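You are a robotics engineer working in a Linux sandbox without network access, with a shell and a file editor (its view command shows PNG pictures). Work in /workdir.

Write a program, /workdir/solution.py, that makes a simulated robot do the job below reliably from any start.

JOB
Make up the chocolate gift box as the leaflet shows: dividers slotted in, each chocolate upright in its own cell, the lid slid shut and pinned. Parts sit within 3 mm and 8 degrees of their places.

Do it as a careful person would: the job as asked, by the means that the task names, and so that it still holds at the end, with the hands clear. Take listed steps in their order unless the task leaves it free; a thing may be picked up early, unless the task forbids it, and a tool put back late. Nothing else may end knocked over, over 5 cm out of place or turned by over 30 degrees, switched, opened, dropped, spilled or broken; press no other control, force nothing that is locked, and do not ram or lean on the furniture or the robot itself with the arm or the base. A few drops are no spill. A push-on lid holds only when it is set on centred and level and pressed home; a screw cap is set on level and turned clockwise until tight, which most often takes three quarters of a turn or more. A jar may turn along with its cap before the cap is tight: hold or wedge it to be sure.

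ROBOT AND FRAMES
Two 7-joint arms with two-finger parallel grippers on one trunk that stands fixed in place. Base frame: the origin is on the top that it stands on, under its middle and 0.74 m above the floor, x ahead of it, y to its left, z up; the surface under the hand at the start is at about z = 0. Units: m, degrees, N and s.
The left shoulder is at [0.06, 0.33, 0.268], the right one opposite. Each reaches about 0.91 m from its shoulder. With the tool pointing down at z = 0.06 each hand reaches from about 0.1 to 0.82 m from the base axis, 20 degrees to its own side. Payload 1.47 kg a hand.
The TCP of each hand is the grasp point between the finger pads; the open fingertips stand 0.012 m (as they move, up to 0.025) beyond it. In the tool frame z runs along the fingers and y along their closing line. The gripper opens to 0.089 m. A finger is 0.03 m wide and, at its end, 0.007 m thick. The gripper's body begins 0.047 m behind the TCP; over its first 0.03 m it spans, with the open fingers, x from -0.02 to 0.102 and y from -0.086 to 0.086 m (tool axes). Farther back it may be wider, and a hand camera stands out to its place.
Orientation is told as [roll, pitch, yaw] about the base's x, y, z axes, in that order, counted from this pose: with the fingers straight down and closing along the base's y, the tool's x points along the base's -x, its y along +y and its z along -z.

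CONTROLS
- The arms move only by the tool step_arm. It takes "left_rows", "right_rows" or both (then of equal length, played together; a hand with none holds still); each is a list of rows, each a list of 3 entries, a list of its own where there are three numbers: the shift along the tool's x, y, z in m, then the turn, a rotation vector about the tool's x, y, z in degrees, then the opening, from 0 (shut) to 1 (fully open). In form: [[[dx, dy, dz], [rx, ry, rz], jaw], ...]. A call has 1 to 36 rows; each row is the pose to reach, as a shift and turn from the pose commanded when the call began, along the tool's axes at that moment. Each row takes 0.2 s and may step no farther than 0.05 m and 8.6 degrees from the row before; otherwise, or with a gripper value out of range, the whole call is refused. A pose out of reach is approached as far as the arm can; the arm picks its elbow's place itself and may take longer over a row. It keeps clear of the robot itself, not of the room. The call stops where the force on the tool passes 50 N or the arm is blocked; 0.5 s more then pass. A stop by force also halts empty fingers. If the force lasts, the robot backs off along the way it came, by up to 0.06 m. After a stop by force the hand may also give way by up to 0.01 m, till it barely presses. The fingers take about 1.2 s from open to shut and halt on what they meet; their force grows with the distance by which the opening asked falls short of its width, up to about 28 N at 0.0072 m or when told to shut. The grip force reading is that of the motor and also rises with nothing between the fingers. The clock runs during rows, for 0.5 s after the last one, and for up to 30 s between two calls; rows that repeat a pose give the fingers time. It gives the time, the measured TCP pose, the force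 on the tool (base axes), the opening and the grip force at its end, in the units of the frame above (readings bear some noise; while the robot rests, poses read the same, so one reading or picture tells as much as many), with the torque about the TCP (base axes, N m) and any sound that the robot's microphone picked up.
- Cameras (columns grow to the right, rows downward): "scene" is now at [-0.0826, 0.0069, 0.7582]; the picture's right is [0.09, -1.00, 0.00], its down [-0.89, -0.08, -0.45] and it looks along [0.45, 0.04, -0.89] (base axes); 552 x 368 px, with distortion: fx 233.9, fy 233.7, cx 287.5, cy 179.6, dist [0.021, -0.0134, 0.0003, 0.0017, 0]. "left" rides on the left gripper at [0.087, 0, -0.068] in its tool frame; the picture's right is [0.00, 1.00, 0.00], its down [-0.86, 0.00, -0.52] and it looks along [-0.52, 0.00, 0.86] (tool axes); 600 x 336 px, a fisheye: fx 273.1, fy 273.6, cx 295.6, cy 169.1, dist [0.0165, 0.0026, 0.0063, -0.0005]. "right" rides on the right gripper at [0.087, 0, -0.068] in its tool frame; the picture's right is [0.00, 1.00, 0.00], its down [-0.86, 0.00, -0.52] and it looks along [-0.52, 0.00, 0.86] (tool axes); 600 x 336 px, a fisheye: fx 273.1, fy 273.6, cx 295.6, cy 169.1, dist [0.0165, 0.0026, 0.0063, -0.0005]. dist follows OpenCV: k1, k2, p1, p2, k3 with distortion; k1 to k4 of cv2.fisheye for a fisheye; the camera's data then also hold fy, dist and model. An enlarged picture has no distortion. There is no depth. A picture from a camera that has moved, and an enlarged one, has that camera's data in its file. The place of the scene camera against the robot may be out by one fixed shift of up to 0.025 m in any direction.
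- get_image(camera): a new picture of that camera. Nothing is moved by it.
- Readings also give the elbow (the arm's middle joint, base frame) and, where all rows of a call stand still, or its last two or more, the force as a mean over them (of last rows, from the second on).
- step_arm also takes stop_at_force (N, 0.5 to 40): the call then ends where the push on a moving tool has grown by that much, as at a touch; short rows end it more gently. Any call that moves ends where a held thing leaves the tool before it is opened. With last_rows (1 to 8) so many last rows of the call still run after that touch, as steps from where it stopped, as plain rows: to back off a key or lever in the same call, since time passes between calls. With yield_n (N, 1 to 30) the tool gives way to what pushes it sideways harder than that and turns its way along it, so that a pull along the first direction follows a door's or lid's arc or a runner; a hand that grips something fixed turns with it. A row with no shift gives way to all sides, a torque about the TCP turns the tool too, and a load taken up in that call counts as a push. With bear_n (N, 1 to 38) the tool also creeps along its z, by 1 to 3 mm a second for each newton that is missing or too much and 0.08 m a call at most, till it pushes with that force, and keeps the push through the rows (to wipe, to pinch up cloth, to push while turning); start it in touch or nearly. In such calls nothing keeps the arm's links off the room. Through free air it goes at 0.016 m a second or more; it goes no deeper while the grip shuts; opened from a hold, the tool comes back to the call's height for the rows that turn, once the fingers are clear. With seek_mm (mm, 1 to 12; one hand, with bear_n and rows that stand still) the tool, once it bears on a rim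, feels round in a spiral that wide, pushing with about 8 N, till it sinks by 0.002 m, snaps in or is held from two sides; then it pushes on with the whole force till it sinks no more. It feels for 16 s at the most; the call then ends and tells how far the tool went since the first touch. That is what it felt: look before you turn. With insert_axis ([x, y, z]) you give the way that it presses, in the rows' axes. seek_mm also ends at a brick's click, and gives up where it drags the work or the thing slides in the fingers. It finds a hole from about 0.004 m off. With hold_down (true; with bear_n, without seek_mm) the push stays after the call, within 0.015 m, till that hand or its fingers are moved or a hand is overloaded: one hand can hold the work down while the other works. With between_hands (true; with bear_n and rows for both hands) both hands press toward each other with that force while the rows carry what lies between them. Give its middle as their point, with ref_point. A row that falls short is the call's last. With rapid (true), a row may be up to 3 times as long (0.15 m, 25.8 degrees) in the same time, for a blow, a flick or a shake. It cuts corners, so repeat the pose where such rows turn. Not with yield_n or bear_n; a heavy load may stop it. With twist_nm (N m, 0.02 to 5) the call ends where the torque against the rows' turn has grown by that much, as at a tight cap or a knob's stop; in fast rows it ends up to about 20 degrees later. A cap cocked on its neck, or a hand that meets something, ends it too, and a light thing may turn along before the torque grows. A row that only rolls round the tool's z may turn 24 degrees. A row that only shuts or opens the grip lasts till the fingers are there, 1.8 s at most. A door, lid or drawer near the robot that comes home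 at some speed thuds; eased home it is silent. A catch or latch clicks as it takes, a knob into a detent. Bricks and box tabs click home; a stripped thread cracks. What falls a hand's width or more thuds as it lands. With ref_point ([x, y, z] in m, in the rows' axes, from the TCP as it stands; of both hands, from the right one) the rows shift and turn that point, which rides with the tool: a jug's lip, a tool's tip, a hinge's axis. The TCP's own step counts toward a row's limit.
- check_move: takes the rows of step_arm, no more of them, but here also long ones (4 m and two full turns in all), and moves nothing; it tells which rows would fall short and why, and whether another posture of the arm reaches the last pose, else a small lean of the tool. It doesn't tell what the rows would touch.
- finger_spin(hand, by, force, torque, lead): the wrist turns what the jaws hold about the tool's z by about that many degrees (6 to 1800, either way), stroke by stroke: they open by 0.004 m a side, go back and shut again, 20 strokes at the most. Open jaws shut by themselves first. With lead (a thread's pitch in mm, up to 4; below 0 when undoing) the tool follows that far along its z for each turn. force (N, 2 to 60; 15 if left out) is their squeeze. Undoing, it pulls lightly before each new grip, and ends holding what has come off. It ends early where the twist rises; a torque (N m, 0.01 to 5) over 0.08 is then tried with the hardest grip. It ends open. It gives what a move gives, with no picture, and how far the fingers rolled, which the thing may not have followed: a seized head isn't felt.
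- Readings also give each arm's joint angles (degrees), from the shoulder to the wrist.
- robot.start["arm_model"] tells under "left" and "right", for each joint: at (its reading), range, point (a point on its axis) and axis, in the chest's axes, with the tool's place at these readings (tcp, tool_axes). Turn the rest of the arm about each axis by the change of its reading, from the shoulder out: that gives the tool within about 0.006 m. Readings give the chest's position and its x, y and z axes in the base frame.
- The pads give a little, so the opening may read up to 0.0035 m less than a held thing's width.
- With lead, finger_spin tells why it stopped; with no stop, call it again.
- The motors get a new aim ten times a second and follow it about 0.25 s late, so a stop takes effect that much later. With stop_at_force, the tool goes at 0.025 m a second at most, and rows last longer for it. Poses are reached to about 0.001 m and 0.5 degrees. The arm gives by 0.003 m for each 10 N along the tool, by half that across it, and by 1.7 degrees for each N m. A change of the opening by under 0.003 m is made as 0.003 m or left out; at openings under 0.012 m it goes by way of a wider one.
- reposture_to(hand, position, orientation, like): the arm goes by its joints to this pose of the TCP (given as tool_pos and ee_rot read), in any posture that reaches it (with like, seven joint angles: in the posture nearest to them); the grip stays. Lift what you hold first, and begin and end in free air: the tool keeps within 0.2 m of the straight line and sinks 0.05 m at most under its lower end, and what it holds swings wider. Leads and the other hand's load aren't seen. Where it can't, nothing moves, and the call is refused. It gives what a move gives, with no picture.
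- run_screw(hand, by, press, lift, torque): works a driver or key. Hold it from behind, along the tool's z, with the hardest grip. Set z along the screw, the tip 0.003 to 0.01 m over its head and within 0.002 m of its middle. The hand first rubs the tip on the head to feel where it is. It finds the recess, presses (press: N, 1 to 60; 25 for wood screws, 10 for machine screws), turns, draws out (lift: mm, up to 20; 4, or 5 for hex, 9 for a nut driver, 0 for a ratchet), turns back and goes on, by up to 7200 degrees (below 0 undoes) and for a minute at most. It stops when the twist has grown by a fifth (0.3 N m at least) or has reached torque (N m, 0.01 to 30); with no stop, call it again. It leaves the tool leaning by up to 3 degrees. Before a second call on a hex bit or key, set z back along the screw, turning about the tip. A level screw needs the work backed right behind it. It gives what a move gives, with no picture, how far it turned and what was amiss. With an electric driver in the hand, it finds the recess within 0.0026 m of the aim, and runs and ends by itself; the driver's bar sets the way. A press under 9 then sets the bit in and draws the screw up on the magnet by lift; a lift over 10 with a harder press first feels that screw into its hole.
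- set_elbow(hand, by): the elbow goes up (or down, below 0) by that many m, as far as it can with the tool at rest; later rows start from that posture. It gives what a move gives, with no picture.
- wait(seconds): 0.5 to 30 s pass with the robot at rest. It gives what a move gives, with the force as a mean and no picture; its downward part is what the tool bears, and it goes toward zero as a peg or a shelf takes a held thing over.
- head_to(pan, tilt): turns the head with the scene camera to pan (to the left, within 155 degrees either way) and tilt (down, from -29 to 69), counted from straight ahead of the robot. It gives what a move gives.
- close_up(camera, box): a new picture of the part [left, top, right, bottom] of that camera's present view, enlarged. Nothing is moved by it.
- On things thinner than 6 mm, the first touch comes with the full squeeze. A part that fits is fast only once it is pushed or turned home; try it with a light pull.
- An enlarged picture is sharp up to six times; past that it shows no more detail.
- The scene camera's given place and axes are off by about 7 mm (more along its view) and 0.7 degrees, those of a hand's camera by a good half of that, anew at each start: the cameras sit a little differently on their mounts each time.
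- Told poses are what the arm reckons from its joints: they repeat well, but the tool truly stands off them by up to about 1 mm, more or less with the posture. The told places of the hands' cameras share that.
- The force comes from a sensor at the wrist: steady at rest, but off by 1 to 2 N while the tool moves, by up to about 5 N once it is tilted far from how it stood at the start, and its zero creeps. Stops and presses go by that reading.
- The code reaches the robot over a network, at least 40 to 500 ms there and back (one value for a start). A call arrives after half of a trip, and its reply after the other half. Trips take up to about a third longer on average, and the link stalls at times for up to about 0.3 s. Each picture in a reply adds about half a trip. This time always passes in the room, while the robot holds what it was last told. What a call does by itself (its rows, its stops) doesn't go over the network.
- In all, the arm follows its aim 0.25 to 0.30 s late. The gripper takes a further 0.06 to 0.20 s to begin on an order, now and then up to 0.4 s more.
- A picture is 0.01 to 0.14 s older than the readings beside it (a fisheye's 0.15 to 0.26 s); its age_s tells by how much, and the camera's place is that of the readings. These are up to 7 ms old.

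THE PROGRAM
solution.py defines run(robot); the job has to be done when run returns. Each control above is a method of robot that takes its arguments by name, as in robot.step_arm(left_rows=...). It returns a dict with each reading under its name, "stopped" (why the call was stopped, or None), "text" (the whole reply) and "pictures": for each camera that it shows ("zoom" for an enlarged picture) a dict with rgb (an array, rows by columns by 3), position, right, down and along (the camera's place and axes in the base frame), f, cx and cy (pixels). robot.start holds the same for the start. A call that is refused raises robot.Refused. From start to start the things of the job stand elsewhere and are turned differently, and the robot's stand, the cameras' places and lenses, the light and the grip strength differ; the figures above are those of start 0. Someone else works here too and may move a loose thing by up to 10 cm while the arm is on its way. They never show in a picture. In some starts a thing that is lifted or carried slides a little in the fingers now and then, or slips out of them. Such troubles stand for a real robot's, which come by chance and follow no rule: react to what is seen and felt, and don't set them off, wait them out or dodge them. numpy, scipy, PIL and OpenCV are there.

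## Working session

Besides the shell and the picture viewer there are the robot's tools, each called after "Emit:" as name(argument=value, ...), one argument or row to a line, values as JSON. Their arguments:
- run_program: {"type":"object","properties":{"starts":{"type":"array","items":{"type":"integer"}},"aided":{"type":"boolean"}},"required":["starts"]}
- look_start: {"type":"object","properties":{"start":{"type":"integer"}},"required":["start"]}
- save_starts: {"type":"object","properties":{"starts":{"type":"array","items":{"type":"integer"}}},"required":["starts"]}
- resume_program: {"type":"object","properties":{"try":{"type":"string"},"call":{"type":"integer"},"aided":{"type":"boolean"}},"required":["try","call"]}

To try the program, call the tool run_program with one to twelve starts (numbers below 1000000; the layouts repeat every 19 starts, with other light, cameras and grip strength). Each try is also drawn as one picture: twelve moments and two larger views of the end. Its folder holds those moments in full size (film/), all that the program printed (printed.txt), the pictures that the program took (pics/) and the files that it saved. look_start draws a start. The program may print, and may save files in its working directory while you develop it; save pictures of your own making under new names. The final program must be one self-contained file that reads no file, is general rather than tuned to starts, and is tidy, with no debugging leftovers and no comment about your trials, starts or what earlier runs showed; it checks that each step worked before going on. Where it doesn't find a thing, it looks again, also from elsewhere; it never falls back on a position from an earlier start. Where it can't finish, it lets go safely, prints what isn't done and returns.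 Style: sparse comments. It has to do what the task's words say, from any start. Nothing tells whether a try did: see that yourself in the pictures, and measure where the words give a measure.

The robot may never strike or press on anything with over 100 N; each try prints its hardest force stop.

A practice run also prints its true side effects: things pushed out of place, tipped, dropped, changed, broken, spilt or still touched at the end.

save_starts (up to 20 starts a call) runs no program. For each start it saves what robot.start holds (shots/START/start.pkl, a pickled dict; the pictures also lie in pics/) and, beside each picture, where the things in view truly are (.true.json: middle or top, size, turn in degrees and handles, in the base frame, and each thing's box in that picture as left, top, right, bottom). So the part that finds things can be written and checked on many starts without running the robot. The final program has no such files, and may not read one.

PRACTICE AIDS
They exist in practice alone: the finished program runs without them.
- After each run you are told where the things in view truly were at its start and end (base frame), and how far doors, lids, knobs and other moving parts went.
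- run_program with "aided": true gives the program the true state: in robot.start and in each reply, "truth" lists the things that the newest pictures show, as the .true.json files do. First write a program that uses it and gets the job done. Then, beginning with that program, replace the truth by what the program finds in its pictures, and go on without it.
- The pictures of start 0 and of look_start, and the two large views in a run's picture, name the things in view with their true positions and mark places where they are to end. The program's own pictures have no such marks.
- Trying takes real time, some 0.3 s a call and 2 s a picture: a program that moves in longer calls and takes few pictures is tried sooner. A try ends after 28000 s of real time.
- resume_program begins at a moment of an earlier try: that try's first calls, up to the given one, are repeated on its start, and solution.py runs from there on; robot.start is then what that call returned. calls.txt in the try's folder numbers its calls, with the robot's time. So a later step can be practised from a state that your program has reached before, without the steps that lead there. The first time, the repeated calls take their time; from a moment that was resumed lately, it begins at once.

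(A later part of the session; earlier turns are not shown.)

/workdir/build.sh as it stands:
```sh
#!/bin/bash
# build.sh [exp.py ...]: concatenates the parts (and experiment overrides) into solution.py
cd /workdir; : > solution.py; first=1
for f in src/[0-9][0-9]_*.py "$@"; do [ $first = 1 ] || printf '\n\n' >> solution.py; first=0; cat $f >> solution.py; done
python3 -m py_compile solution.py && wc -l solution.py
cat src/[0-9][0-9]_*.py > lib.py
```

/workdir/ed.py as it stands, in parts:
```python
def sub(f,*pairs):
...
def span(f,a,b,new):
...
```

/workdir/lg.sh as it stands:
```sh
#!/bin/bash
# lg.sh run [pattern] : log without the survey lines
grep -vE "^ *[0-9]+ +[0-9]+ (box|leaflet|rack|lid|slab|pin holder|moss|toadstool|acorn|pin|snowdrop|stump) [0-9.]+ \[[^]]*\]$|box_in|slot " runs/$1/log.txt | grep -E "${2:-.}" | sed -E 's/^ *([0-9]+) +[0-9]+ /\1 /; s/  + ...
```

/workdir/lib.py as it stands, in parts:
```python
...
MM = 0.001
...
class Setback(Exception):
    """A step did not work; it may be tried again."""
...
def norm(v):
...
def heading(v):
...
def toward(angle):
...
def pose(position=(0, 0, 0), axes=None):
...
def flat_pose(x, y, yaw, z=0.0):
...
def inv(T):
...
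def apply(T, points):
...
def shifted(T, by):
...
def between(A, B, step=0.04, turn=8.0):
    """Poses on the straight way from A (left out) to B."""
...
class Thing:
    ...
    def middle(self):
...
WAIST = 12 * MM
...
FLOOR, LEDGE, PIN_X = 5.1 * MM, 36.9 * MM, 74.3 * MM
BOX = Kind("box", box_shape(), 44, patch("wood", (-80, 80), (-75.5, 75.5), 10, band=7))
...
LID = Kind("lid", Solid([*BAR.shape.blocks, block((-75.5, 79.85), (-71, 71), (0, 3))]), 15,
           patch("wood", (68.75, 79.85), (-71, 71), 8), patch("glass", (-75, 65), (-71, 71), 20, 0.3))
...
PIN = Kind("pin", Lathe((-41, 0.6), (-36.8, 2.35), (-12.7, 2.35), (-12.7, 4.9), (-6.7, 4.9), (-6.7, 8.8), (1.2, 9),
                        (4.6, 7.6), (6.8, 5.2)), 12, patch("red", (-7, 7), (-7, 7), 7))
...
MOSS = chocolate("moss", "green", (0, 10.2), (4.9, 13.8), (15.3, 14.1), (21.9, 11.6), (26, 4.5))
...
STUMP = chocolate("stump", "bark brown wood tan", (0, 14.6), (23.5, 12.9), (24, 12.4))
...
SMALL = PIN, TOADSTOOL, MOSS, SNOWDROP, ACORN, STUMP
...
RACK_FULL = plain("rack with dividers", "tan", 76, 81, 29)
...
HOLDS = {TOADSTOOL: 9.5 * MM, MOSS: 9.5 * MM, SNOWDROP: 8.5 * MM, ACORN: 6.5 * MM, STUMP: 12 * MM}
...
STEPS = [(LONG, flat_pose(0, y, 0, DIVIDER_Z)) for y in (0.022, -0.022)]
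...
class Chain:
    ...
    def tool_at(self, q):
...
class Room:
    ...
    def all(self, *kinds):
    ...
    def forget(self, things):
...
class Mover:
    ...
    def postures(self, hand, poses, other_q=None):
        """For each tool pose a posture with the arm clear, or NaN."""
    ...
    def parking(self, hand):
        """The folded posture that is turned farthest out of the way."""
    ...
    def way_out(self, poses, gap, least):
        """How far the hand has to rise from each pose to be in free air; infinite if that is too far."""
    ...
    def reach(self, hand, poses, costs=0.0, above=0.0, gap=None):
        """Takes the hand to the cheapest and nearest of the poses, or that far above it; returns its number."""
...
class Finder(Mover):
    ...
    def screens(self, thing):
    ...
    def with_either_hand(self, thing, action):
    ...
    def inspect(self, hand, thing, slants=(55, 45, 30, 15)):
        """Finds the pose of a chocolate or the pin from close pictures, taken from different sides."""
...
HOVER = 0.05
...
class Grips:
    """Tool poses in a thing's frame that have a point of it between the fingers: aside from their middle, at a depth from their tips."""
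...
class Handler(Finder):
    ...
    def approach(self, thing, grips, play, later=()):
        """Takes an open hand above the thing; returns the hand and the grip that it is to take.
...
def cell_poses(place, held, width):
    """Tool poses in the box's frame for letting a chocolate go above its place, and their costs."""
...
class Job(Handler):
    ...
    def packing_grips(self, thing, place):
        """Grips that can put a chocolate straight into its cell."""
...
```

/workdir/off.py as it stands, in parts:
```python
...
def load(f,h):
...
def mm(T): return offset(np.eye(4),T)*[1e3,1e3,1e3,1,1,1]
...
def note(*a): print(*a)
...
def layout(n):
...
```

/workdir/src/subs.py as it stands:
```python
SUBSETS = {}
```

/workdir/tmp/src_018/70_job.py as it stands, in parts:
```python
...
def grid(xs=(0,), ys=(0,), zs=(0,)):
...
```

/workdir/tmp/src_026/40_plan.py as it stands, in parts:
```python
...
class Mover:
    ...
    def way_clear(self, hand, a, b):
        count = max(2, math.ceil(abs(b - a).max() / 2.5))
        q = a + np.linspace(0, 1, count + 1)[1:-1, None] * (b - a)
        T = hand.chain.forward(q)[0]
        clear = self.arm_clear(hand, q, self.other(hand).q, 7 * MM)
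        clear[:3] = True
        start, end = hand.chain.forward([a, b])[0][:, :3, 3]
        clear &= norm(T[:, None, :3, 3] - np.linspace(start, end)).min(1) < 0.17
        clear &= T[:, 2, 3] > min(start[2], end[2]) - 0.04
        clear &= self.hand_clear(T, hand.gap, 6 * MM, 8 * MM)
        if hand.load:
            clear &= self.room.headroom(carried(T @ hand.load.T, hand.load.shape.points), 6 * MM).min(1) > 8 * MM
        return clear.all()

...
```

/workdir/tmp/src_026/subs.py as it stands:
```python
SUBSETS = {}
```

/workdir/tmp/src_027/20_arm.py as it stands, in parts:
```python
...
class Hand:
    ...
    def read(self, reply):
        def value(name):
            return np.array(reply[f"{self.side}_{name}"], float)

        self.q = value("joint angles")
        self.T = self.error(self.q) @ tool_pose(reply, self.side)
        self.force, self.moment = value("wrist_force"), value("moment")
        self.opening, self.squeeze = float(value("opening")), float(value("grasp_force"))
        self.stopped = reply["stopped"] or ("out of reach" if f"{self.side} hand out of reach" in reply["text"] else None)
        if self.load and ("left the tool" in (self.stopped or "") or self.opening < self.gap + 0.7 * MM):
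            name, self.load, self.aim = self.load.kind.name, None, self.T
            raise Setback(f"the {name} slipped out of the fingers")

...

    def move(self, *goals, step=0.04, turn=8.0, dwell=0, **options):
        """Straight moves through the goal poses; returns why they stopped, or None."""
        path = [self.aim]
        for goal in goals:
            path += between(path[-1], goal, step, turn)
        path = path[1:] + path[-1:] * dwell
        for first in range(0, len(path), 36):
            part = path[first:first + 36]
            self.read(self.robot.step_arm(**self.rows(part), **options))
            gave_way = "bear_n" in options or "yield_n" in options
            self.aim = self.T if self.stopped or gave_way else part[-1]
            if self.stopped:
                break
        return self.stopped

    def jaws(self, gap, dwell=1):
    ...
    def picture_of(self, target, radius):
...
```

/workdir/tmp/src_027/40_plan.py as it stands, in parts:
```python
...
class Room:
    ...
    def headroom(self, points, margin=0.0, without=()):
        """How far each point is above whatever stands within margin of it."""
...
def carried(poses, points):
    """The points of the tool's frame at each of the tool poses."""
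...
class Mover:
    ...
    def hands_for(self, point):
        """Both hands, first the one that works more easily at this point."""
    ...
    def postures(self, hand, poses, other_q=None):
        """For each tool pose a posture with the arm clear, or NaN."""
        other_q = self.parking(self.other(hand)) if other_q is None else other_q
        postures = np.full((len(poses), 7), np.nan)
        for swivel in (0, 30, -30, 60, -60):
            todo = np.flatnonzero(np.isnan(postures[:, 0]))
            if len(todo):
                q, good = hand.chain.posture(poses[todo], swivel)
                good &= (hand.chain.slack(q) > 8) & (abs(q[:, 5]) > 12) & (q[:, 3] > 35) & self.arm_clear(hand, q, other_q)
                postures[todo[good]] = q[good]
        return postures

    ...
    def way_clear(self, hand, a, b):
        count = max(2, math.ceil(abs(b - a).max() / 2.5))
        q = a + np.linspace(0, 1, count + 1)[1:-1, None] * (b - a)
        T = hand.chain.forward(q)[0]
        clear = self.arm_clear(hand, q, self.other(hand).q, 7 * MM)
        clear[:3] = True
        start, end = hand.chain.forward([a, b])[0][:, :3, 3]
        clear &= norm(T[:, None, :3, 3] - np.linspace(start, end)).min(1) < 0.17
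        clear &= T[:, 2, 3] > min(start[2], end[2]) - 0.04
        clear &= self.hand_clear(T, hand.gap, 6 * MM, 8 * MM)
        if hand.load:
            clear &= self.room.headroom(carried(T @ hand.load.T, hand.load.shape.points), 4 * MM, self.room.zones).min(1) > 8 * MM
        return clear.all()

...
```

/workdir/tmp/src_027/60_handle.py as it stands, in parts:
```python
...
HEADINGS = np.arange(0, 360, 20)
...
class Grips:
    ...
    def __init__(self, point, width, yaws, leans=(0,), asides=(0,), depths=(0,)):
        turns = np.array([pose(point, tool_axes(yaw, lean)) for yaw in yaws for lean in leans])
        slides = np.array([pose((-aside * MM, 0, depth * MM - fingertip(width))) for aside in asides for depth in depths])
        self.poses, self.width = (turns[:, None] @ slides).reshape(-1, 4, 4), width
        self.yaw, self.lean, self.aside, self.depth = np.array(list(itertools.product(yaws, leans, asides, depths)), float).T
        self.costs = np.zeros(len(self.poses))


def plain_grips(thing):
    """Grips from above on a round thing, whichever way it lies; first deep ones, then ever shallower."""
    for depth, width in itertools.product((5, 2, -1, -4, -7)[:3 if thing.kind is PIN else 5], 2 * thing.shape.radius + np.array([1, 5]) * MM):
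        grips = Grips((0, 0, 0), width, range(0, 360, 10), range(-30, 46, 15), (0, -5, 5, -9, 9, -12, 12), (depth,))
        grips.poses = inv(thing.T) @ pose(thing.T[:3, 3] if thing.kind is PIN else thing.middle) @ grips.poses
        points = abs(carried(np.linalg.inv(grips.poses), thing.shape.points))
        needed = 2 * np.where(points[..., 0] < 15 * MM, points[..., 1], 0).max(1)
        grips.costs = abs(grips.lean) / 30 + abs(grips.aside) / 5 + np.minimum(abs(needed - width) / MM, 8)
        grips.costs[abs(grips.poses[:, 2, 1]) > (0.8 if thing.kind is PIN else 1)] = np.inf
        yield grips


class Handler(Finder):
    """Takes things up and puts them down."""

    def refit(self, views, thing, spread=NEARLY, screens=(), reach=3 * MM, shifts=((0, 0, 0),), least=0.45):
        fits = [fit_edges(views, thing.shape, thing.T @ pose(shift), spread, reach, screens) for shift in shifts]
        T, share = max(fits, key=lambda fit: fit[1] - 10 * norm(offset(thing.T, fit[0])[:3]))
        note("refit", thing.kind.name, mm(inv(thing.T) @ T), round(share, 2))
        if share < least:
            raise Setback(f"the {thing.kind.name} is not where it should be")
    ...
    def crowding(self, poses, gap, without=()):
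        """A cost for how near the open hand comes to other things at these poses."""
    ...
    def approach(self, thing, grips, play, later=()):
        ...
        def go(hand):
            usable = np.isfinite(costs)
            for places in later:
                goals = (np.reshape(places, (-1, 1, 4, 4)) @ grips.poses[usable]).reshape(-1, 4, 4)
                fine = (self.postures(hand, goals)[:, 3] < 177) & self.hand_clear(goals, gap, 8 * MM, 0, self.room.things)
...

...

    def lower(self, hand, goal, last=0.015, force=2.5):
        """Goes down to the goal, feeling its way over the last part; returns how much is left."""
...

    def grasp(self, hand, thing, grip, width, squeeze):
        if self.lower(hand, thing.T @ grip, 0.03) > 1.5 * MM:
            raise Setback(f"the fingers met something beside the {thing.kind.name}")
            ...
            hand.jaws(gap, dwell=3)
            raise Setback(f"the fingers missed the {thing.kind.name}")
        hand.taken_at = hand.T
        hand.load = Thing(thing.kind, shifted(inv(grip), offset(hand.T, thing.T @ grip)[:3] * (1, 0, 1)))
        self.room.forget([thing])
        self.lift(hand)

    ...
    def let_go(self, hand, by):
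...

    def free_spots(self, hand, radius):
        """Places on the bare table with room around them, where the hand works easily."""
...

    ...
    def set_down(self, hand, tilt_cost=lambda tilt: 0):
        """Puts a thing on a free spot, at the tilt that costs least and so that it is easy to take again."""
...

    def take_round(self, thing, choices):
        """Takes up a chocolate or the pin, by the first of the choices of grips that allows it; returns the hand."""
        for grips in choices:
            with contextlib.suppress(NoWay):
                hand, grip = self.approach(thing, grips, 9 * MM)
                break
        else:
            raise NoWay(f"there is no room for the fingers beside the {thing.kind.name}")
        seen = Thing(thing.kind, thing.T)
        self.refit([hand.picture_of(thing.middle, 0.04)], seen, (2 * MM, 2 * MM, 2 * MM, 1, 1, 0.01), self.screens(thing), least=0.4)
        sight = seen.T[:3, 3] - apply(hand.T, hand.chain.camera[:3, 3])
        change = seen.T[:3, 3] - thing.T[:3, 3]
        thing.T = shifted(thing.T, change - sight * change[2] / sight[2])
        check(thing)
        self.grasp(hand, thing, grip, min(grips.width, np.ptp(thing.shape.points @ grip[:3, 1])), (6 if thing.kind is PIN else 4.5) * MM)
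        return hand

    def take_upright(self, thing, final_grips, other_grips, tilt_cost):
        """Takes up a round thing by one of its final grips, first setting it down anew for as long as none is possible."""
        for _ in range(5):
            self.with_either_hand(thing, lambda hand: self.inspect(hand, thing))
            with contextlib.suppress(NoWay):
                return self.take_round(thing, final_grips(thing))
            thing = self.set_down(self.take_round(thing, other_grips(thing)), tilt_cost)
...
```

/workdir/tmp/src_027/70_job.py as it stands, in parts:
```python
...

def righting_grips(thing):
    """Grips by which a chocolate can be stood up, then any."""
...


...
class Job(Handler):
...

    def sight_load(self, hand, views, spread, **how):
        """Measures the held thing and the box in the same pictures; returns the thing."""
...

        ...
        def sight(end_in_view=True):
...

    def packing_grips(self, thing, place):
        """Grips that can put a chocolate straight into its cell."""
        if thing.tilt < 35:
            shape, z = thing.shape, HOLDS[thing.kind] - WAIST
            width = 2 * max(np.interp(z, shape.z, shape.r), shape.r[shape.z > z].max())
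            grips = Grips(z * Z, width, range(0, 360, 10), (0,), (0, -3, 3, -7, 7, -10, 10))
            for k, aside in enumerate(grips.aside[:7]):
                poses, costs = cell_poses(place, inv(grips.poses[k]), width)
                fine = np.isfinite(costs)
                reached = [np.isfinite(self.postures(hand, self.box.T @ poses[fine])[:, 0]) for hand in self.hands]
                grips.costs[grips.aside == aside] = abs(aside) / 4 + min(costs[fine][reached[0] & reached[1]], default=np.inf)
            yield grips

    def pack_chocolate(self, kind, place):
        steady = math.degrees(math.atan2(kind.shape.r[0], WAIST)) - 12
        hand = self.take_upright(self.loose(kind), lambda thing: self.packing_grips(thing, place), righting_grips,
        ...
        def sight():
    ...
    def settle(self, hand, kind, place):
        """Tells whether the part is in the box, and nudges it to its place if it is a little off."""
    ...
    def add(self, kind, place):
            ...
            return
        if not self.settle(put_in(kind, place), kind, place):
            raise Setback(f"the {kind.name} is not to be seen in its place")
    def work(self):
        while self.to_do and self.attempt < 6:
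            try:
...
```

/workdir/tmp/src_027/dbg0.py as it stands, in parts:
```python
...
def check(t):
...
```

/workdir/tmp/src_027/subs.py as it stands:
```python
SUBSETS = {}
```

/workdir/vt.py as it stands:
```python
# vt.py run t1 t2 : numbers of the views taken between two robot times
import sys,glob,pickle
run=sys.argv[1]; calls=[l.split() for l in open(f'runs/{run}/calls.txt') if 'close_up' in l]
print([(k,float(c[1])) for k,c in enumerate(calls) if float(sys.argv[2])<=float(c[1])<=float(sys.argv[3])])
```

View /workdir/tmp/m.png

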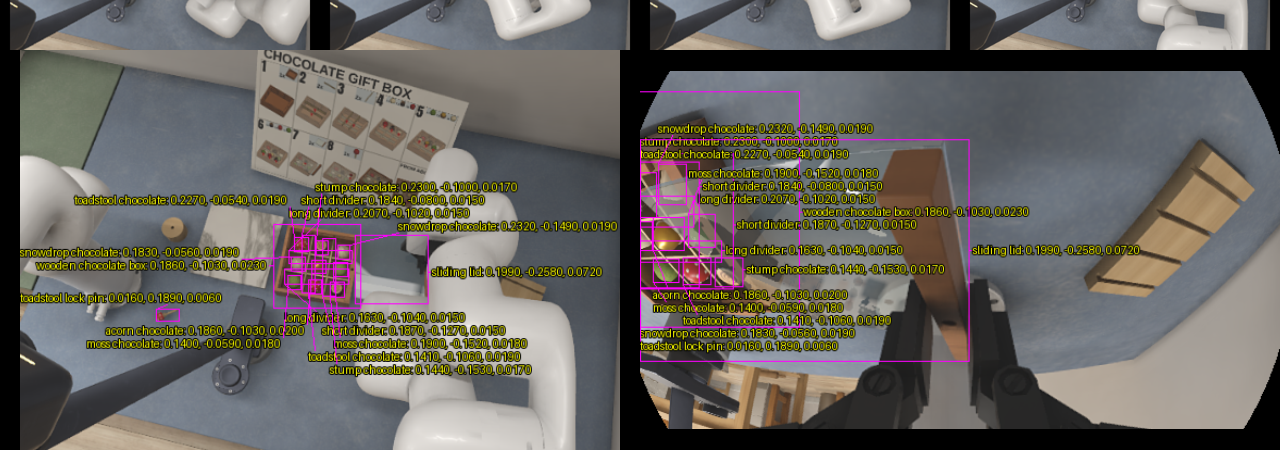

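```bash
cd /workdir; cat > tl.sh <<'EOF'
#!/bin/bash
# tl.sh run t1 t2 [width]: log between robot times
./lg.sh $1 . ${4:-150} | awk -v a=$2 -v b=$3 '$1>=a && $1<=b'
EOF
chmod +x tl.sh; ./tl.sh 027_start80 1090 1135 200; echo ...; ./tl.sh 027_start80 1136 1560 | grep -E 'approach|SETB|set down|CHECK|STEP'; echo; ./tl.sh 027_start98 820 970 | grep -vE 'refit box|true-est'; ./lg.sh 027_start79 'moss' | tail -14
```

```text
1090 grasp stump 0.029 0.0277 10.1 [ 0. -0.7 0.1]
1100 set down [400.31 229.69 12.65] tilt 0 drop 0.6
1113 inspect stump [400.54 229.67 12.07] tilt 0 share 0.87 lead 0.36
1119 approach stump left 160.0 0.0 -10.0 0.0 cost 6.4
1119 refit stump [-0.46 0.2 -0.72 -0.04 -0.43 0. ] 0.91
1119 true-est stump [-0.53 0.29 -0.07] tilt 0 0 
1124 grasp stump 0.0275 0.0263 12.2 [ 0.2 -0.9 0.1]
1126 SETBACK the left hand finds no free way
1126 STEP stump [ 47. -44.]
1134 set down [400.29 230.83 12. ] tilt 0 drop -0.1
...
1221 approach stump left 160.0 0.0 -10.0 0.0 cost 6.4
1228 SETBACK the left hand finds no free way
1228 STEP stump [ 47. -44.]
1238 set down [399.75 229.72 12.28] tilt 0 drop 0.2
1323 approach stump left 160.0 0.0 -10.0 0.0 cost 6.4
1330 SETBACK the left hand finds no free way
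1330 STEP stump [ 47. -44.]
1340 set down [399.98 229.42 12.3 ] tilt 0 drop 0.3
1423 approach stump left 160.0 0.0 -10.0 0.0 cost 6.4
1453 CHECK stump [-0.36 0.41 -0.35 1.56 0.08 0. ]
1453 STEP toadstool [ 0. -44.]
1477 approach toadstool left 180.0 110.0 -5.0 4.0 cost 11.7
1492 set down [401.15 230.3 14.09] tilt 100 drop 0.2
1511 approach toadstool left 180.0 55.0 0.0 4.0 cost 2.4
1528 set down [399.74 229.93 18.51] tilt 5 drop 5.3
1548 approach toadstool left 130.0 0.0 0.0 0.0 cost 0.0

825 refit acorn [0.39 0.11 0.09 0.28 0.25 0. ] 0.84
825 CHECK acorn [0.39 0.11 0.09 0.28 0.25 0. ]
825 STEP moss [-47. -44.]
840 inspect moss [145.14 262.2 12.5 ] tilt 1 share 0.99 lead 0.51
848 approach moss left 140.0 -30.0 12.0 -1.0 cost 5.9
848 refit moss [-0.38 0.34 -0.31 0.12 0.05 -0. ] 0.97
854 grasp moss 0.0282 0.0271 8.2 [ 0.4 -0.1 0.2]
855 stop step_arm 439 stopped in row 3 (left hand): the held thing left the tool
855 SETBACK the moss slipped out of the fingers
855 STEP moss [-47. -44.]
905 LOOK TWICE {'snowdrop': 3}
935 refit moss [ 0.37 -6.13 -0.14 -0.25 0.2 -0. ] 0.42
949 inspect moss [144.03 263.75 12.39] tilt 1 share 1.00 lead 0.48
956 approach moss left 140.0 -30.0 12.0 -1.0 cost 9.9
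956 refit moss [-0.26 -0.08 -0.07 0.1 0.16 -0. ] 1.0
963 grasp moss 0.0282 0.0271 8.0 [-0.2 -0.2 0.5]
964 stop step_arm 491 stopped in row 3 (left hand): the held thing left the tool
964 SETBACK the moss slipped out of the fingers
964 STEP moss [-47. -44.]
711 refit moss [-0.14 0.04 0.14 0.06 0.06 0. ] 0.97
711 CHECK moss [-0.14 0.04 0.14 0.06 0.06 0. ]
711 true-est moss [-0.17 -0.64 -0.24] tilt 0 0 
758 STEP moss [-47. -44.]
772 inspect moss [459.24 245.64 12.42] tilt 0 share 0.99 lead 0.59
778 approach moss left 150.0 0.0 -10.0 0.0 cost 6.7
778 refit moss [-0.02 -0.57 -0.4 0.05 0.06 0. ] 1.0
778 true-est moss [-0.45 0.06 -0.42] tilt 0 0 
784 grasp moss 0.0282 0.0279 12.4 [ 0.2 -0.2 0.6]
789 refit moss [-0.1 1.08 -0.52 0.33 0.31 0. ] 1.0
789 true-est moss [-0.69 -0.02 0.19] tilt 1 1 
806 refit moss [ 0.16 0.55 -0.02 -0.14 0.04 0. ] 0.9
806 CHECK moss [ 0.16 0.55 -0.02 -0.14 0.04 0. ]
806 true-est moss [ 0. -0.63 -0.26] tilt 0 0 
```

```bash
cd /workdir && ./tl.sh 027_start68 555 592; echo ...;  ./tl.sh 027_start68 1480 1652; echo; ./tl.sh 027_start75 835 862 220
```

```text
568 inspect stump [362.91 197.55 12.1 ] tilt 1 share 0.87 lead 0.43
577 approach stump left 210.0 0.0 0.0 0.0 cost 0.0
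577 refit stump [-0.2 -0.22 -0.74 0.34 -0.31 -0. ] 0.88
577 true-est stump [-0.1 0.45 -0.1 ] tilt 0 0 
587 grasp stump 0.0275 0.0149 0.1 [ 0.5 -0.2 -0.2]
589 SETBACK the fingers missed the stump
589 STEP stump [ 0. 44.]
...
1484 inspect pin [415.51 212.68 9.87] tilt 77 share 0.93 lead 0.88
1494 approach pin left 0.0 -30.0 -10.0 5.0 cost 1.3
1494 refit pin [ 1.06 -0.35 -0.78 -0.46 0.15 0. ] 1.0
1494 true-est pin [ 0.87 0.83 -0.16] tilt 78 77 
1501 grasp pin 0.0179 0.0181 23.6 [0.2 0.3 0. ]
1511 refit pin [ 1.66 0.15 0.67 -0.94 1.65 0. ] 0.95
1511 refit box [ 0.54 -0.07 -0.24 -0.02 -0.01 -0.03] 0.69
1511 true-est pin [ 0.24 -0.72 0.59] tilt 1 2 
1517 pin left 17.8 [ 1.6 -1.3 1.1]
1520 pin left 13.1 [ 1.4 -0.5 0. ]
1525 stop step_arm 742 stopped in row 7 (left hand): touch
1525 pin left 3.7 [ 0.4 -0.6 -0.2]
1528 SETBACK the left hand was stopped as it rose
1528 STEP pin [74.3 0. ]
1606 LOOK TWICE {'pin': -1}
1642 refit box [ 0.63 -0.08 0.15 -0.01 0.03 -0.11] 0.72
1642 refit pin [-0.53 -0.73 -0.77 0.2 -0.51 -0. ] 0.86
1642 CHECK pin [-0.53 -0.73 -0.77 0.2 -0.51 -0. ]
1642 true-est pin [0.79 0.31 1.34] tilt 0 1 
1652 end done 15

842 inspect toadstool [380.42 -99.18 11.5 ] tilt 1 share 0.95 lead 0.82
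850 approach toadstool right 130.0 0.0 0.0 0.0 cost 0.0
850 refit toadstool [-0.52 0.7 -1.36 0.01 0.03 0. ] 0.99
850 true-est toadstool [-0.44 -0.87 1. ] tilt 0 0 
855 grasp toadstool 0.0279 0.026 6.2 [0.2 0.2 0.6]
857 SETBACK the toadstool slipped out of the fingers
857 STEP toadstool [ 0. -44.]
857 stop step_arm 493 stopped in row 1 (right hand): the held thing left the tool
857 SETBACK the right hand was stopped as it rose
857 STEP toadstool [ 0. -44.]
```

```bash
cd /workdir && ./lg.sh 027_start79 'moss' | head -12; grep -E ' slab ' runs/027_start98/log.txt runs/027_start79/log.txt | cut -c6-80 | head -5; python3 vt.py 027_start98 830 850; python3 vt.py 027_start98 880 905
```

```text
627 STEP moss [47. 0.]
640 inspect moss [144.98 262.35 12.61] tilt 3 share 0.96 lead 0.45
647 approach moss left 140.0 -30.0 12.0 -1.0 cost 5.9
647 refit moss [-0.13 0.2 -0.46 0.1 0.07 0. ] 1.0
647 true-est moss [-0.25 -0.21 -0.61] tilt 0 0 
653 grasp moss 0.0282 0.0272 12.1 [ 0. 0.1 -0.1]
675 inspect moss [200.93 101.06 12.17] tilt 1 share 0.99 lead 0.44
682 approach moss left 210.0 0.0 0.0 0.0 cost 0.0
682 refit moss [ 0.17 -0.33 -0.25 0.02 0.09 -0. ] 1.0
682 true-est moss [-0.23 -0.81 -0.17] tilt 0 0 
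688 grasp moss 0.0282 0.0279 13.3 [-0.2 -0.3 0.3]
693 refit moss [-0.48 -0.46 -0.41 -0.18 0.4 0. ] 1.0
027_start98/log.txt:  37   71 slab 0.84 [245.16 257.16   0.  ]
027_start98/log.txt:  94  235 slab 0.86 [249.16 257.69   0.  ]
027_start98/log.txt: 153  349 slab 0.86 [249.16 257.69   0.  ]
027_start98/log.txt: 610  806 slab 0.91 [249.16 257.69   0.  ]
027_start98/log.txt: 882 1102 slab 0.89 [248.   257.69   0.  ]
[(93, 836.1), (94, 840.7), (95, 848.0)]
[(99, 882.3), (100, 897.0), (101, 902.1)]
```

```bash
cd /workdir && python3 vw.py tmp/m.png 4 380 027_start98 93 94 95 99; ./tl.sh 027_start79 650 676
```

```text
653 grasp moss 0.0282 0.0272 12.1 [ 0. 0.1 -0.1]
663 set down [200.31 99.76 12.78] tilt 0 drop 0.8
675 inspect moss [200.93 101.06 12.17] tilt 1 share 0.99 lead 0.44
```

View /workdir/tmp/m.png

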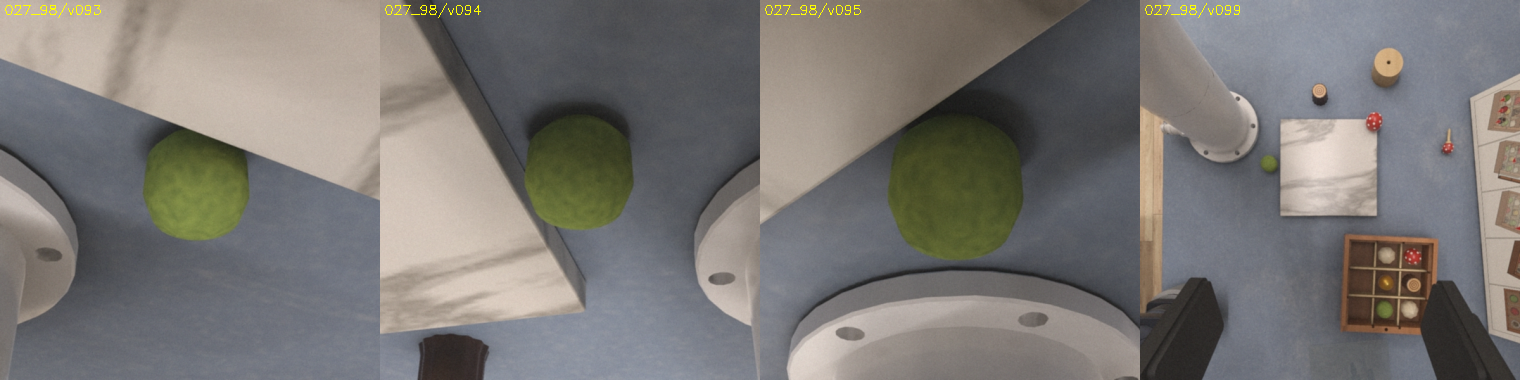

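```bash
cd /workdir && ./build.sh && awk '$2>1123 && $2<1135' runs/027_start80/calls.txt | tr '\n' ';'; python3 - <<'EOF'
from off import *
lib.note=lambda *a: 0
rng=np.random.default_rng(1)
for k in range(6):
    j=layout(4); j.room.forget(j.room.all(RACK_FULL,*SMALL)); place=STEPS[11][1]
    j.box.T=flat_pose(.185+rng.normal(0,.001),-.104+rng.normal(0,.001),-87.3)
    th=Thing(STUMP,pose((.4,.23,.012))); j.room.things.append(th)
    g=next(j.packing_grips(th,place)); h,grip=j.approach(th,g,.009); j.room.forget([th]); h.load=Thing(STUMP,inv(grip)); h.gap=.023; h.opening=.0263
    poses,costs=cell_poses(place,h.load.T,h.opening); f=np.isfinite(costs); P=j.box.T@poses[f]
    print(h.side,g.costs[:7],grip[0,3]*1e3)
    if k==0:
        for a in j.hands:
            print(a.side); print(np.c_[heading(P[:,:3,0]),costs[f],j.way_out(P,h.gap,HOVER),j.postures(a,P)])
    try: print(j.reach(h,j.box.T@poses,costs,HOVER),h.q)
    except Setback as e: print(e)
EOF
```

```text
2015 solution.py
638 1124.3 s step_arm;639 1125.7 s step_arm;640 1127.2 s step_arm;641 1130.5 s reposture_to;642 1130.6 s check_move;643 1131.6 s step_arm;644 1134.5 s step_arm;left [inf inf inf inf inf 6.4 6.4] 3.4202014332566852
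right
[[ 42.7    3.76   0.05 103.89 -51.1  -60.   176.96 -57.96  52.67  57.87]
 [ 47.7    3.54   0.05 104.17 -50.98 -60.   176.91 -57.91  52.58  53.1 ]]
left
[[ 42.7    3.76   0.05  79.17  18.71   0.   125.25   0.    36.05 121.87]
 [ 47.7    3.54   0.05  79.23  18.6    0.   125.41   0.    36.   126.93]]
13 [ 79.23  12.61  -0.   123.89  -0.    43.5  126.93]Traceback (most recent call last):
  File "<stdin>", line 8, in <module>
  File "/workdir/lib.py", line 1411, in approach
    hand, k = self.with_either_hand(thing, go)
              ~~~~~~~~~~~~~~~~~~~~~^^^^^^^^^^^
  File "/workdir/lib.py", line 1309, in with_either_hand
    raise NoWay(f"neither hand can get at the {thing.kind.name}")
lib.NoWay: neither hand can get at the stump
```

```bash
cd /workdir && cat > tmp/d.py <<'EOF'
from off import *
lib.note=lambda *a: 0
def cells(j):
    out=''
    for kind,place in STEPS[4:13]:
        shape, z = kind.shape, HOLDS[kind] - WAIST
        width = 2 * max(np.interp(z, shape.z, shape.r), shape.r[shape.z > z].max())
        grips = Grips(z * Z, width, (0,), (0,), (0, -3, 3, -7, 7, -10, 10)); s=''
        for h in j.hands:
            planned=ok=0
            for k in range(7):
                poses,costs=cell_poses(place,inv(grips.poses[k]),width)
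                if np.isfinite(j.postures(h,j.box.T@poses[np.isfinite(costs)])[:,0]).any():
                    planned+=1
                    for a in j.hands: a.q=j.parking(a); a.T=a.aim=a.chain.tool_at(a.q)
                    h.load=Thing(kind,inv(grips.poses[k])); h.gap=.023
                    try: j.reach(h,j.box.T@poses,costs,HOVER); ok+=1
                    except NoWay: pass
                    h.load=None
                if ok==2: break
            s+=h.side[0].upper() if ok==2==planned else '-' if not planned else h.side[0] if ok==planned else '!'
        out+=s+' '
    return out
for a in sys.argv[1:]:
    n,x,y,yaw=eval(a)
    j=layout(n); j.room.forget(j.room.all(RACK_FULL,*SMALL)); j.box.T=flat_pose(x/1e3,y/1e3,yaw); print(a,cells(j),flush=True)
EOF
(python3 tmp/d.py 4,185,-104,-87 4,183,-106,-88 4,200,-104,-87 4,215,-104,-87 4,200,-104,-80 4,225,-104,-87 4,215,-90,-87 > tmp/c0.txt &); python3 tmp/d.py 13,301,-231,-90 18,298,-226,-90 11,278,-129,-98 13,250,-231,-90 13,301,-300,-90 11,200,-160,-98 5,200,-40,-85 13,220,-260,-90; cat tmp/c0.txt
```

```text
13,301,-231,-90 RL RL RL RL RL RL RL rL RL 
18,298,-226,-90 RL RL RL RL RL RL RL RL RL 
11,278,-129,-98 RL RL RL RL RL RL RL RL RL 
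13,250,-231,-90 RL RL RL RL RL RL RL -- -- 
13,301,-300,-90 RL R- RL RL RL RL RL rL RL 
11,200,-160,-98 RL RL RL RL -- RL RL -- RL 
5,200,-40,-85 RL RL RL RL RL RL RL RL RL 
13,220,-260,-90 RL RL RL RL -- -- -- -- -- 
4,185,-104,-87 RL RL RL RL RL RL RL RL RL 
4,183,-106,-88 RL RL RL RL RL RL RL R- RL 
4,200,-104,-87 RL RL RL RL RL RL RL RL RL 
4,215,-104,-87 RL RL RL RL RL RL RL RL RL 
4,200,-104,-80 RL RL RL RL RL RL RL RL RL 
4,225,-104,-87 RL RL RL RL RL RL RL RL RL 
4,215,-90,-87 RL RL RL RL RL RL RL RL RL 
```

```bash
cd /workdir && awk '$2>1508 && $2<1530' runs/027_start68/calls.txt | tr '\n' ';'; cat > src/e14.py <<'EOF'
def run(robot):
    s = robot.start
    print([l for l in s['text'].split('\n') if 'reach' in l or 'angles' in l or 'left_tool' in l or 'left_ee' in l])
EOF
./build.sh src/e14.py
```

```text
730 1508.9 s reposture_to;731 1509.2 s check_move;732 1510.6 s wait;733 1511.0 s close_up;734 1512.9 s step_arm;735 1514.1 s step_arm;736 1516.6 s step_arm;737 1517.8 s step_arm;738 1519.0 s step_arm;739 1520.5 s step_arm;740 1521.6 s step_arm;741 1522.7 s step_arm;742 1525.1 s step_arm;743 1526.8 s step_arm;744 1528.3 s step_arm;2020 solution.py
```

Emit:
resume_program(
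  try="027_start68",
  call=736,
  aided=true,
)

```text
start 68: the program ran to its end; ended at 1517 s after 0 calls; force stops 0; side effects: bb pin is still touched; picture: runs/030_start68/film.png
truly, at the start (base frame, m): wooden chocolate box middle [0.278, -0.129, 0.023], turned -98.0 degrees; long divider middle [0.143, -0.546, 0.019], turned -68.0 degrees; long divider middle [0.182, -0.53, 0.019], turned -68.0 degrees; short divider middle [0.221, -0.514, 0.019], turned -68.0 degrees; short divider middle [0.259, -0.498, 0.019], turned -68.0 degrees; moss chocolate middle [0.238, 0.313, 0.013], turned 18.0 degrees; toadstool chocolate middle [0.348, 0.054, 0.014], turned 21.0 degrees; stump chocolate middle [0.271, 0.132, 0.024], turned 100.0 degrees; snowdrop chocolate middle [0.126, 0.178, 0.014], turned 135.0 degrees; acorn chocolate middle [0.101, -0.092, 0.015], turned -31.0 degrees; moss chocolate middle [0.141, -0.174, 0.013], turned -169.0 degrees; toadstool chocolate middle [0.318, -0.033, 0.013], turned -4.0 degrees; stump chocolate middle [0.363, 0.198, 0.012], turned -167.0 degrees; snowdrop chocolate middle [0.191, 0.15, 0.026], turned 27.0 degrees; sliding lid middle [0.242, -0.328, 0.009], turned -97.0 degrees; toadstool lock pin middle [0.324, 0.358, 0.006], turned -151.0 degrees
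truly, at the end (base frame, m): wooden chocolate box middle [0.279, -0.128, 0.023], turned -98.0 degrees; short divider middle [0.276, -0.151, 0.015], turned -8.0 degrees; short divider middle [0.283, -0.105, 0.015], turned 172.0 degrees; moss chocolate middle [0.273, -0.175, 0.018], turned 177.0 degrees; toadstool chocolate middle [0.329, -0.087, 0.019], turned -120.0 degrees; stump chocolate middle [0.323, -0.134, 0.017], turned 38.0 degrees; snowdrop chocolate middle [0.286, -0.082, 0.019], turned -48.0 degrees; acorn chocolate middle [0.279, -0.128, 0.02], turned -131.0 degrees; moss chocolate middle [0.242, -0.076, 0.018], turned 11.0 degrees; toadstool chocolate middle [0.236, -0.122, 0.019], turned -72.0 degrees; stump chocolate middle [0.229, -0.17, 0.017], turned 46.0 degrees; snowdrop chocolate middle [0.316, -0.181, 0.019], turned -43.0 degrees; sliding lid middle [0.279, -0.13, 0.046], turned -98.0 degrees; toadstool lock pin middle [0.268, -0.199, 0.078], turned 170.0 degrees; chocolates leaflet middle [0.507, -0.152, 0.133], turned -93.0 degrees; marble slab middle [0.248, 0.084, 0.006], turned -90.0 degrees
['left_tool_pos: [0.2691, -0.218, 0.1043]', 'left_ee_rot: [0.9, -31.1, 91.5]', 'left_joint angles: [73.9, 73.3, -7.1, 21.3, -1.9, 115.5, -18.6]', 'left hand out of reach, approached as far as the arm can: row 8 (row 8: the arm is stretched; short by 0.004 m and 0.0 degrees)', 'right_joint angles: [-55.8, -34.9, -2.9, 131.9, -1.8, 82.9, -148.0]']
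```

```bash
cd /workdir && cat > tmp/e.py <<'EOF'
from ed import *
sub('40_plan.py',"hand.load.shape.points), 4 * MM, self.room.zones)","hand.load.shape.points), 6 * MM)",
"(q[:, 3] > 35)","(q[:, 3] > 52)")
sub('20_arm.py',"""            if self.stopped:
                break
        return self.stopped
""","""            if self.stopped:
                break
        return self.move(*goals[-1:], step=step, dwell=dwell, **options) if self.emptied else self.stopped
""",
"""        if self.load and ("left the tool" in (self.stopped or "") or self.opening < self.gap + 0.7 * MM):""",
"""        self.emptied = "left the tool" in (self.stopped or "")
        if self.load and (self.emptied or self.opening < self.gap + 0.7 * MM):""",
"""    def move(self, *goals, step=0.04, turn=8.0, dwell=0, **options):""","""    def move(self, *goals, step=0.04, dwell=0, **options):""",
"between(path[-1], goal, step, turn)","between(path[-1], goal, step)",
"""            gave_way = "bear_n" in options or "yield_n" in options
            self.aim = self.T if self.stopped or gave_way else part[-1]
""","""            self.aim = self.T if self.stopped else part[-1]
""")
span('60_handle.py',"def plain_grips","class Handler",'''def plain_grips(thing, yaws=range(0, 360, 10), depths=(5, 2)):
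    """Grips from above on a round thing, whichever way it lies; first the deep and narrow ones."""
    for depth, width in itertools.product(depths, 2 * thing.shape.radius + np.array([1, 5]) * MM):
        grips = Grips((0, 0, 0), width, yaws, range(-30, 46, 15), (0, -5, 5, -9, 9, -12, 12), (depth,))
        grips.poses = inv(thing.T) @ pose(thing.T[:3, 3] if thing.kind is PIN else thing.middle) @ grips.poses
        points = abs(carried(np.linalg.inv(grips.poses), thing.shape.points))
        needed = 2 * np.where(points[..., 0] < 15 * MM, points[..., 1], 0).max(1)
        grips.costs = abs(grips.lean) / 30 + abs(grips.aside) / 5 + np.minimum(abs(needed - width) / MM, 8)
        grips.costs[abs(grips.poses[:, 2, 1]) > (0.8 if thing.kind is PIN else 1)] = np.inf
        yield grips


''')
sub('60_handle.py',"""    def grasp(self, hand, thing, grip, width, squeeze):
        if self.lower""","""    def pinch(self, hand, thing, grip, width, squeeze):
        if self.lower""",
"""            raise Setback(f"the fingers missed the {thing.kind.name}")
        hand.taken_at""","""            raise Setback(f"the fingers missed the {thing.kind.name}")

    def grasp(self, hand, thing, grip, width, squeeze):
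        self.pinch(hand, thing, grip, width, squeeze)
        hand.taken_at""",
"""    def free_spots(""",'''    def drag(self, thing, grips, place, squeeze):
        """Draws a thing over the table to a place."""
        grips.costs += self.crowding(place @ grips.poses, grips.width + 9 * MM, [thing])
        hand, grip = self.approach(thing, grips, 9 * MM, [[place]])
        self.sight(hand, thing)
        self.pinch(hand, thing, grip, grips.width, squeeze)
        hand.move(place @ grip, step=0.003, stop_at_force=8)
        note("DRAGGED", thing.kind.name, mm(thing.T), mm(place), hand.force, hand.opening)
        thing.T = hand.T @ inv(grip)
        self.let_go(hand, 9 * MM)

    def draw_out(self, thing):
        """Draws a round thing by its top to where there is more room for the fingers."""
        foot = np.r_[thing.middle[:2], apply(thing.T, thing.shape.points)[:, 2].min() + 4 * MM]

        def tightness(way):
            points = foot + np.linspace(way / 4, way, 4)
            return sum(np.sum(self.room.headroom(points, radius, [thing]) < 0) / radius ** 2 for radius in (0.012, 0.02, 0.03, 0.045))

        for way in sorted((0.04 * toward(angle) for angle in HEADINGS), key=tightness)[:5]:
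            for grips in plain_grips(thing, heading(way) + np.array([70, 90, 110, 250, 270, 290]), (-1, -4, -7)):
                with contextlib.suppress(NoWay):
                    return self.drag(thing, grips, shifted(thing.T, way), 4.5 * MM)
        raise Setback(f"there is no room for the fingers beside the {thing.kind.name}")

    def free_spots(''')
span('60_handle.py',"    def take_round",None,'''    def take_round(self, thing, choices):
        """Takes up a chocolate or the pin, by the first of the choices of grips that allows it; returns the hand, or None."""
        for grips in choices:
            with contextlib.suppress(NoWay):
                hand, grip = self.approach(thing, grips, 9 * MM)
                self.sight(hand, thing)
                width = min(grips.width, np.ptp(thing.shape.points @ grip[:3, 1]))
                self.grasp(hand, thing, grip, width, (6 if thing.kind is PIN else 4.5) * MM)
                return hand
        return None

    def take_upright(self, thing, final_grips, other_grips, tilt_cost):
        """Takes up a round thing by one of its final grips, first setting it down anew for as long as none is possible."""
        for _ in range(6):
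            self.with_either_hand(thing, lambda hand: self.inspect(hand, thing))
            if hand := self.take_round(thing, final_grips(thing)):
                return hand
            if hand := self.take_round(thing, other_grips(thing)):
                thing = self.set_down(hand, tilt_cost)
            else:
                self.draw_out(thing)
        raise Setback(f"the {thing.kind.name} cannot be taken upright")
''')
sub('60_handle.py',"""    def lower(self""",'''    def sight(self, hand, thing):
        """Corrects a thing's place on the table by a picture from the hand that is about to take it."""
        seen = Thing(thing.kind, thing.T)
        view = hand.picture_of(thing.middle, 0.12 if thing is self.box else 0.04)
        self.refit([view], seen, (2 * MM, 2 * MM, 2 * MM, 1, 1, 0.01), self.screens(thing), least=0.4)
        line, change = seen.T[:3, 3] - view.eye, seen.T[:3, 3] - thing.T[:3, 3]
        thing.T = shifted(thing.T, change - line * change[2] / line[2])
        check(thing)

    def lower(self''',
"""            usable = np.isfinite(costs)
""","""            usable = np.isfinite(costs) & (grips.hand in (None, hand))
""",
"""        self.costs = np.zeros(len(self.poses))
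""","""        self.costs, self.hand = np.zeros(len(self.poses)), None
""")
span('70_job.py',"    def packing_grips","    def pack_chocolate",'''    def packing_grips(self, thing, place):
        """For each hand, the grips by which it can put a chocolate straight into its cell."""
        shape, z = thing.shape, HOLDS[thing.kind] - WAIST
        width = 2 * max(np.interp(z, shape.z, shape.r), shape.r[shape.z > z].max())
        for hand in self.hands_for(thing.middle) * (thing.tilt < 35):
            grips = Grips(z * Z, width, range(0, 360, 10), (0,), (0, -3, 3, -7, 7, -10, 10))
            grips.hand = hand
            for k, aside in enumerate(grips.aside[:7]):
                poses, costs = cell_poses(place, inv(grips.poses[k]), width)
                fine = np.isfinite(costs)
                reached = np.isfinite(self.postures(hand, self.box.T @ poses[fine])[:, 0])
                grips.costs[grips.aside == aside] = abs(aside) / 4 + min(costs[fine][reached], default=np.inf)
            yield grips

''')
sub('70_job.py',"""    def sight_load(""",'''    def make_room(self):
        """Draws the box aside if the hands cannot get at all its cells or the lid's way into it is not free."""
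        room, box = self.room, self.box
        way = np.concatenate([LID.shape.points + by for by in grid((80, 155), zs=[LEDGE / MM])])

        def roomy(T, spare):
            apart = min(norm((T[:3, 3] - hand.chain.shoulder)[:2]) for hand in self.hands)
            return apart > 0.245 + spare and room.headroom(apply(T, way), spare, room.all(BOX, *SMALL)).min() > 0

        def unhindered(T):
            return room.headroom(carried(np.array(between(box.T, T, 0.01)), BOX.shape.points) + 5 * MM * Z, 3 * MM, [box]).min() > 0

        if roomy(box.T, 10 * MM):
            return
        moves = sorted(itertools.product(range(-100, 101, 5), range(-100, 101, 5), range(-12, 13, 4)), key=lambda m: norm(np.multiply(m, (1, 1, 4))))
        places = (box.T @ flat_pose(x * MM, y * MM, yaw) for x, y, yaw in moves)
        for place in itertools.islice((T for T in places if roomy(T, 18 * MM) and unhindered(T)), 1):
            grips = Grips((0, 0, 43.7 * MM), 6.85 * MM, (0, 180), depths=(5,))
            grips.poses = np.concatenate([flat_pose(*rail) @ grips.poses for rail in ((0, 0.072, 0), (0, -0.072, 0), (-0.0766, 0, 90))])
            grips.costs = np.zeros(len(grips.poses))
            self.drag(box, grips, place, grips.width)
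            self.with_either_hand(box, self.find_box)

    def sight_load(''',
"""        if not self.settle(put_in(kind, place), kind, place):""","""        if kind is not PIN:
            self.make_room()
        if not self.settle(put_in(kind, place), kind, place):""",
"self.attempt < 6","self.attempt < 8")
EOF
python3 tmp/e.py && ./build.sh && grep -n "bear_n\|yield_n\|turn=" src/[0-9]*.py; grep -n "def sight\|sight(" src/[0-9]*.py | cut -c1-110
cat > tmp/f.py <<'EOF'
from off import *
lib.note=lambda *a: a[0] in('DRAGGED',) and print('  ',*a[1:4]) or a[0]=='approach' and print('  ',*a)
def stub(j):
    j.sight=lambda h,t:0; j.find_box=lambda h:0
    j.pinch=lambda h,t,g,*a: h.move(t.T@g)
    return j
for n in range(19):
    j=stub(layout(n)); t=time.time(); j.make_room(); print(n,'%.1f'%(time.time()-t),end='; ')
for n,x,y,yaw in ((4,185,-104,-88),(13,250,-231,-90),(11,200,-160,-98),(13,220,-260,-90),(4,185,-104,-108),(4,250,-104,-60)):
    j=stub(layout(n)); j.box.T=flat_pose(x/1e3,y/1e3,yaw)
    if (n,yaw)!=(4,-88): j.room.forget(j.room.all(*SMALL))
    t=time.time(); print(n,x,y,yaw); j.make_room(); print('%.1f'%(time.time()-t))
j=stub(layout(3)); m=min(j.room.all(MOSS),key=lambda t:t.T[0,3]); m.T=pose((.145,.262,.012)); j.draw_out(m)
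print([ (j.take_round.__name__, i) for i in (0,)]); j.grasp=lambda *a:0; print(j.take_round(m,righting_grips(m)))
EOF
python3 tmp/f.py
```

```text
2075 solution.py
src/10_head.py:106:def between(A, B, step=0.04, turn=8.0):
src/60_handle.py:78:    def sight(self, hand, thing):
src/60_handle.py:170:        self.sight(hand, thing)
src/60_handle.py:242:                self.sight(hand, thing)
src/70_job.py:135:    def sight_load(self, hand, views, spread, **how):
src/70_job.py:207:        def sight(end_in_view=True):
src/70_job.py:217:        hand.move(shifted(sight(), 0.048 * Z), step=0.004, stop_at_force=3)
src/70_job.py:218:        goal = sight()
src/70_job.py:235:            goal = sight(hand.T[2, 3] - goal[2, 3] > 0.028)
src/70_job.py:327:        def sight():
src/70_job.py:334:            sight()
0 0.0; 1 0.0; 2 0.0; 3 0.0;    approach box right 0.0 0.0 0.0 5.0 cost 0.0
   box [ 186.92 -103.85    0.      0.      0.    -87.  ] [ 206.9 -102.8    0.     0.     0.   -83. ]
4 0.3; 5 0.0; 6 0.0; 7 0.0; 8 0.0; 9 0.0; 10 0.0; 11 0.0; 12 0.0; 13 0.0; 14 0.0; 15 0.0; 16 0.0; 17 0.0; 18 0.0; 4 185 -104 -88
   approach box right 0.0 0.0 0.0 5.0 cost 0.0
   box [ 185. -104.    0.    0.    0.  -88.] [ 209.98 -103.13    0.      0.      0.    -84.  ]
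0.2
13 250 -231 -90
   approach box right 180.0 0.0 0.0 5.0 cost 0.0
   box [ 250. -231.    0.    0.    0.  -90.] [ 295. -211.    0.    0.    0.  -90.]
0.3
11 200 -160 -98
   approach box right 0.0 0.0 0.0 5.0 cost 0.0
   box [ 200. -160.    0.   -0.   -0.  -98.] [ 243.79 -135.86    0.     -0.     -0.    -94.  ]
0.3
13 220 -260 -90
   approach box right 180.0 0.0 0.0 5.0 cost 0.0
   box [ 220. -260.    0.    0.    0.  -90.] [ 300. -220.    0.    0.    0.  -90.]
0.4
4 185 -104 -108
   approach box right 0.0 0.0 0.0 5.0 cost 0.0
   box [ 185. -104.    0.   -0.   -0. -108.] [252.88 -89.25   0.    -0.    -0.   -96.  ]
0.7
4 250 -104 -60
2.8
   approach moss left 150.0 -30.0 9.0 -1.0 cost 5.3
   moss [145. 262.  12.   0.   0.   0.] [125.   227.36  12.     0.     0.     0.  ]
[('take_round', 0)]
   approach moss left 120.0 -25.0 5.0 4.0 cost 0.3
<lib.Hand object at 0x7f119393c050>
```

```bash
cd /workdir && cat > tmp/e.py <<'EOF'
from ed import *
span('70_job.py',"        for place in itertools.islice(","    def sight_load",'''        place = next((T for T in places if roomy(T, 18 * MM) and unhindered(T)), None)
        if place is not None:
            with contextlib.suppress(NoWay):
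                self.drag(box, rail_grips(), place, 7 * MM)
                self.with_either_hand(box, self.find_box)

''')
sub('70_job.py',"def righting_grips(",'''def rail_grips():
    grips = Grips((0, 0, 43.7 * MM), 6.85 * MM, (0, 180), depths=(5,))
    grips.poses = np.concatenate([flat_pose(*rail) @ grips.poses for rail in ((0, 0.072, 0), (0, -0.072, 0), (-0.0766, 0, 90))])
    grips.costs = np.zeros(len(grips.poses))
    return grips


def righting_grips(''')
EOF
python3 tmp/e.py && ./build.sh && python3 tmp/f.py | head -3 && python3 subs.py && cp -r src tmp/src_031
```

```text
2081 solution.py
0 0.0; 1 0.0; 2 0.0; 3 0.0;    approach box right 0.0 0.0 0.0 5.0 cost 0.0
   box [ 186.92 -103.85    0.      0.      0.    -87.  ] [ 206.9 -102.8    0.     0.     0.   -83. ]
4 0.3; 5 0.0; 6 0.0; 7 0.0; 8 0.0; 9 0.0; 10 0.0; 11 0.0; 12 0.0; 13 0.0; 14 0.0; 15 0.0; 16 0.0; 17 0.0; 18 0.0; 4 185 -104 -88
2138 solution.py
```

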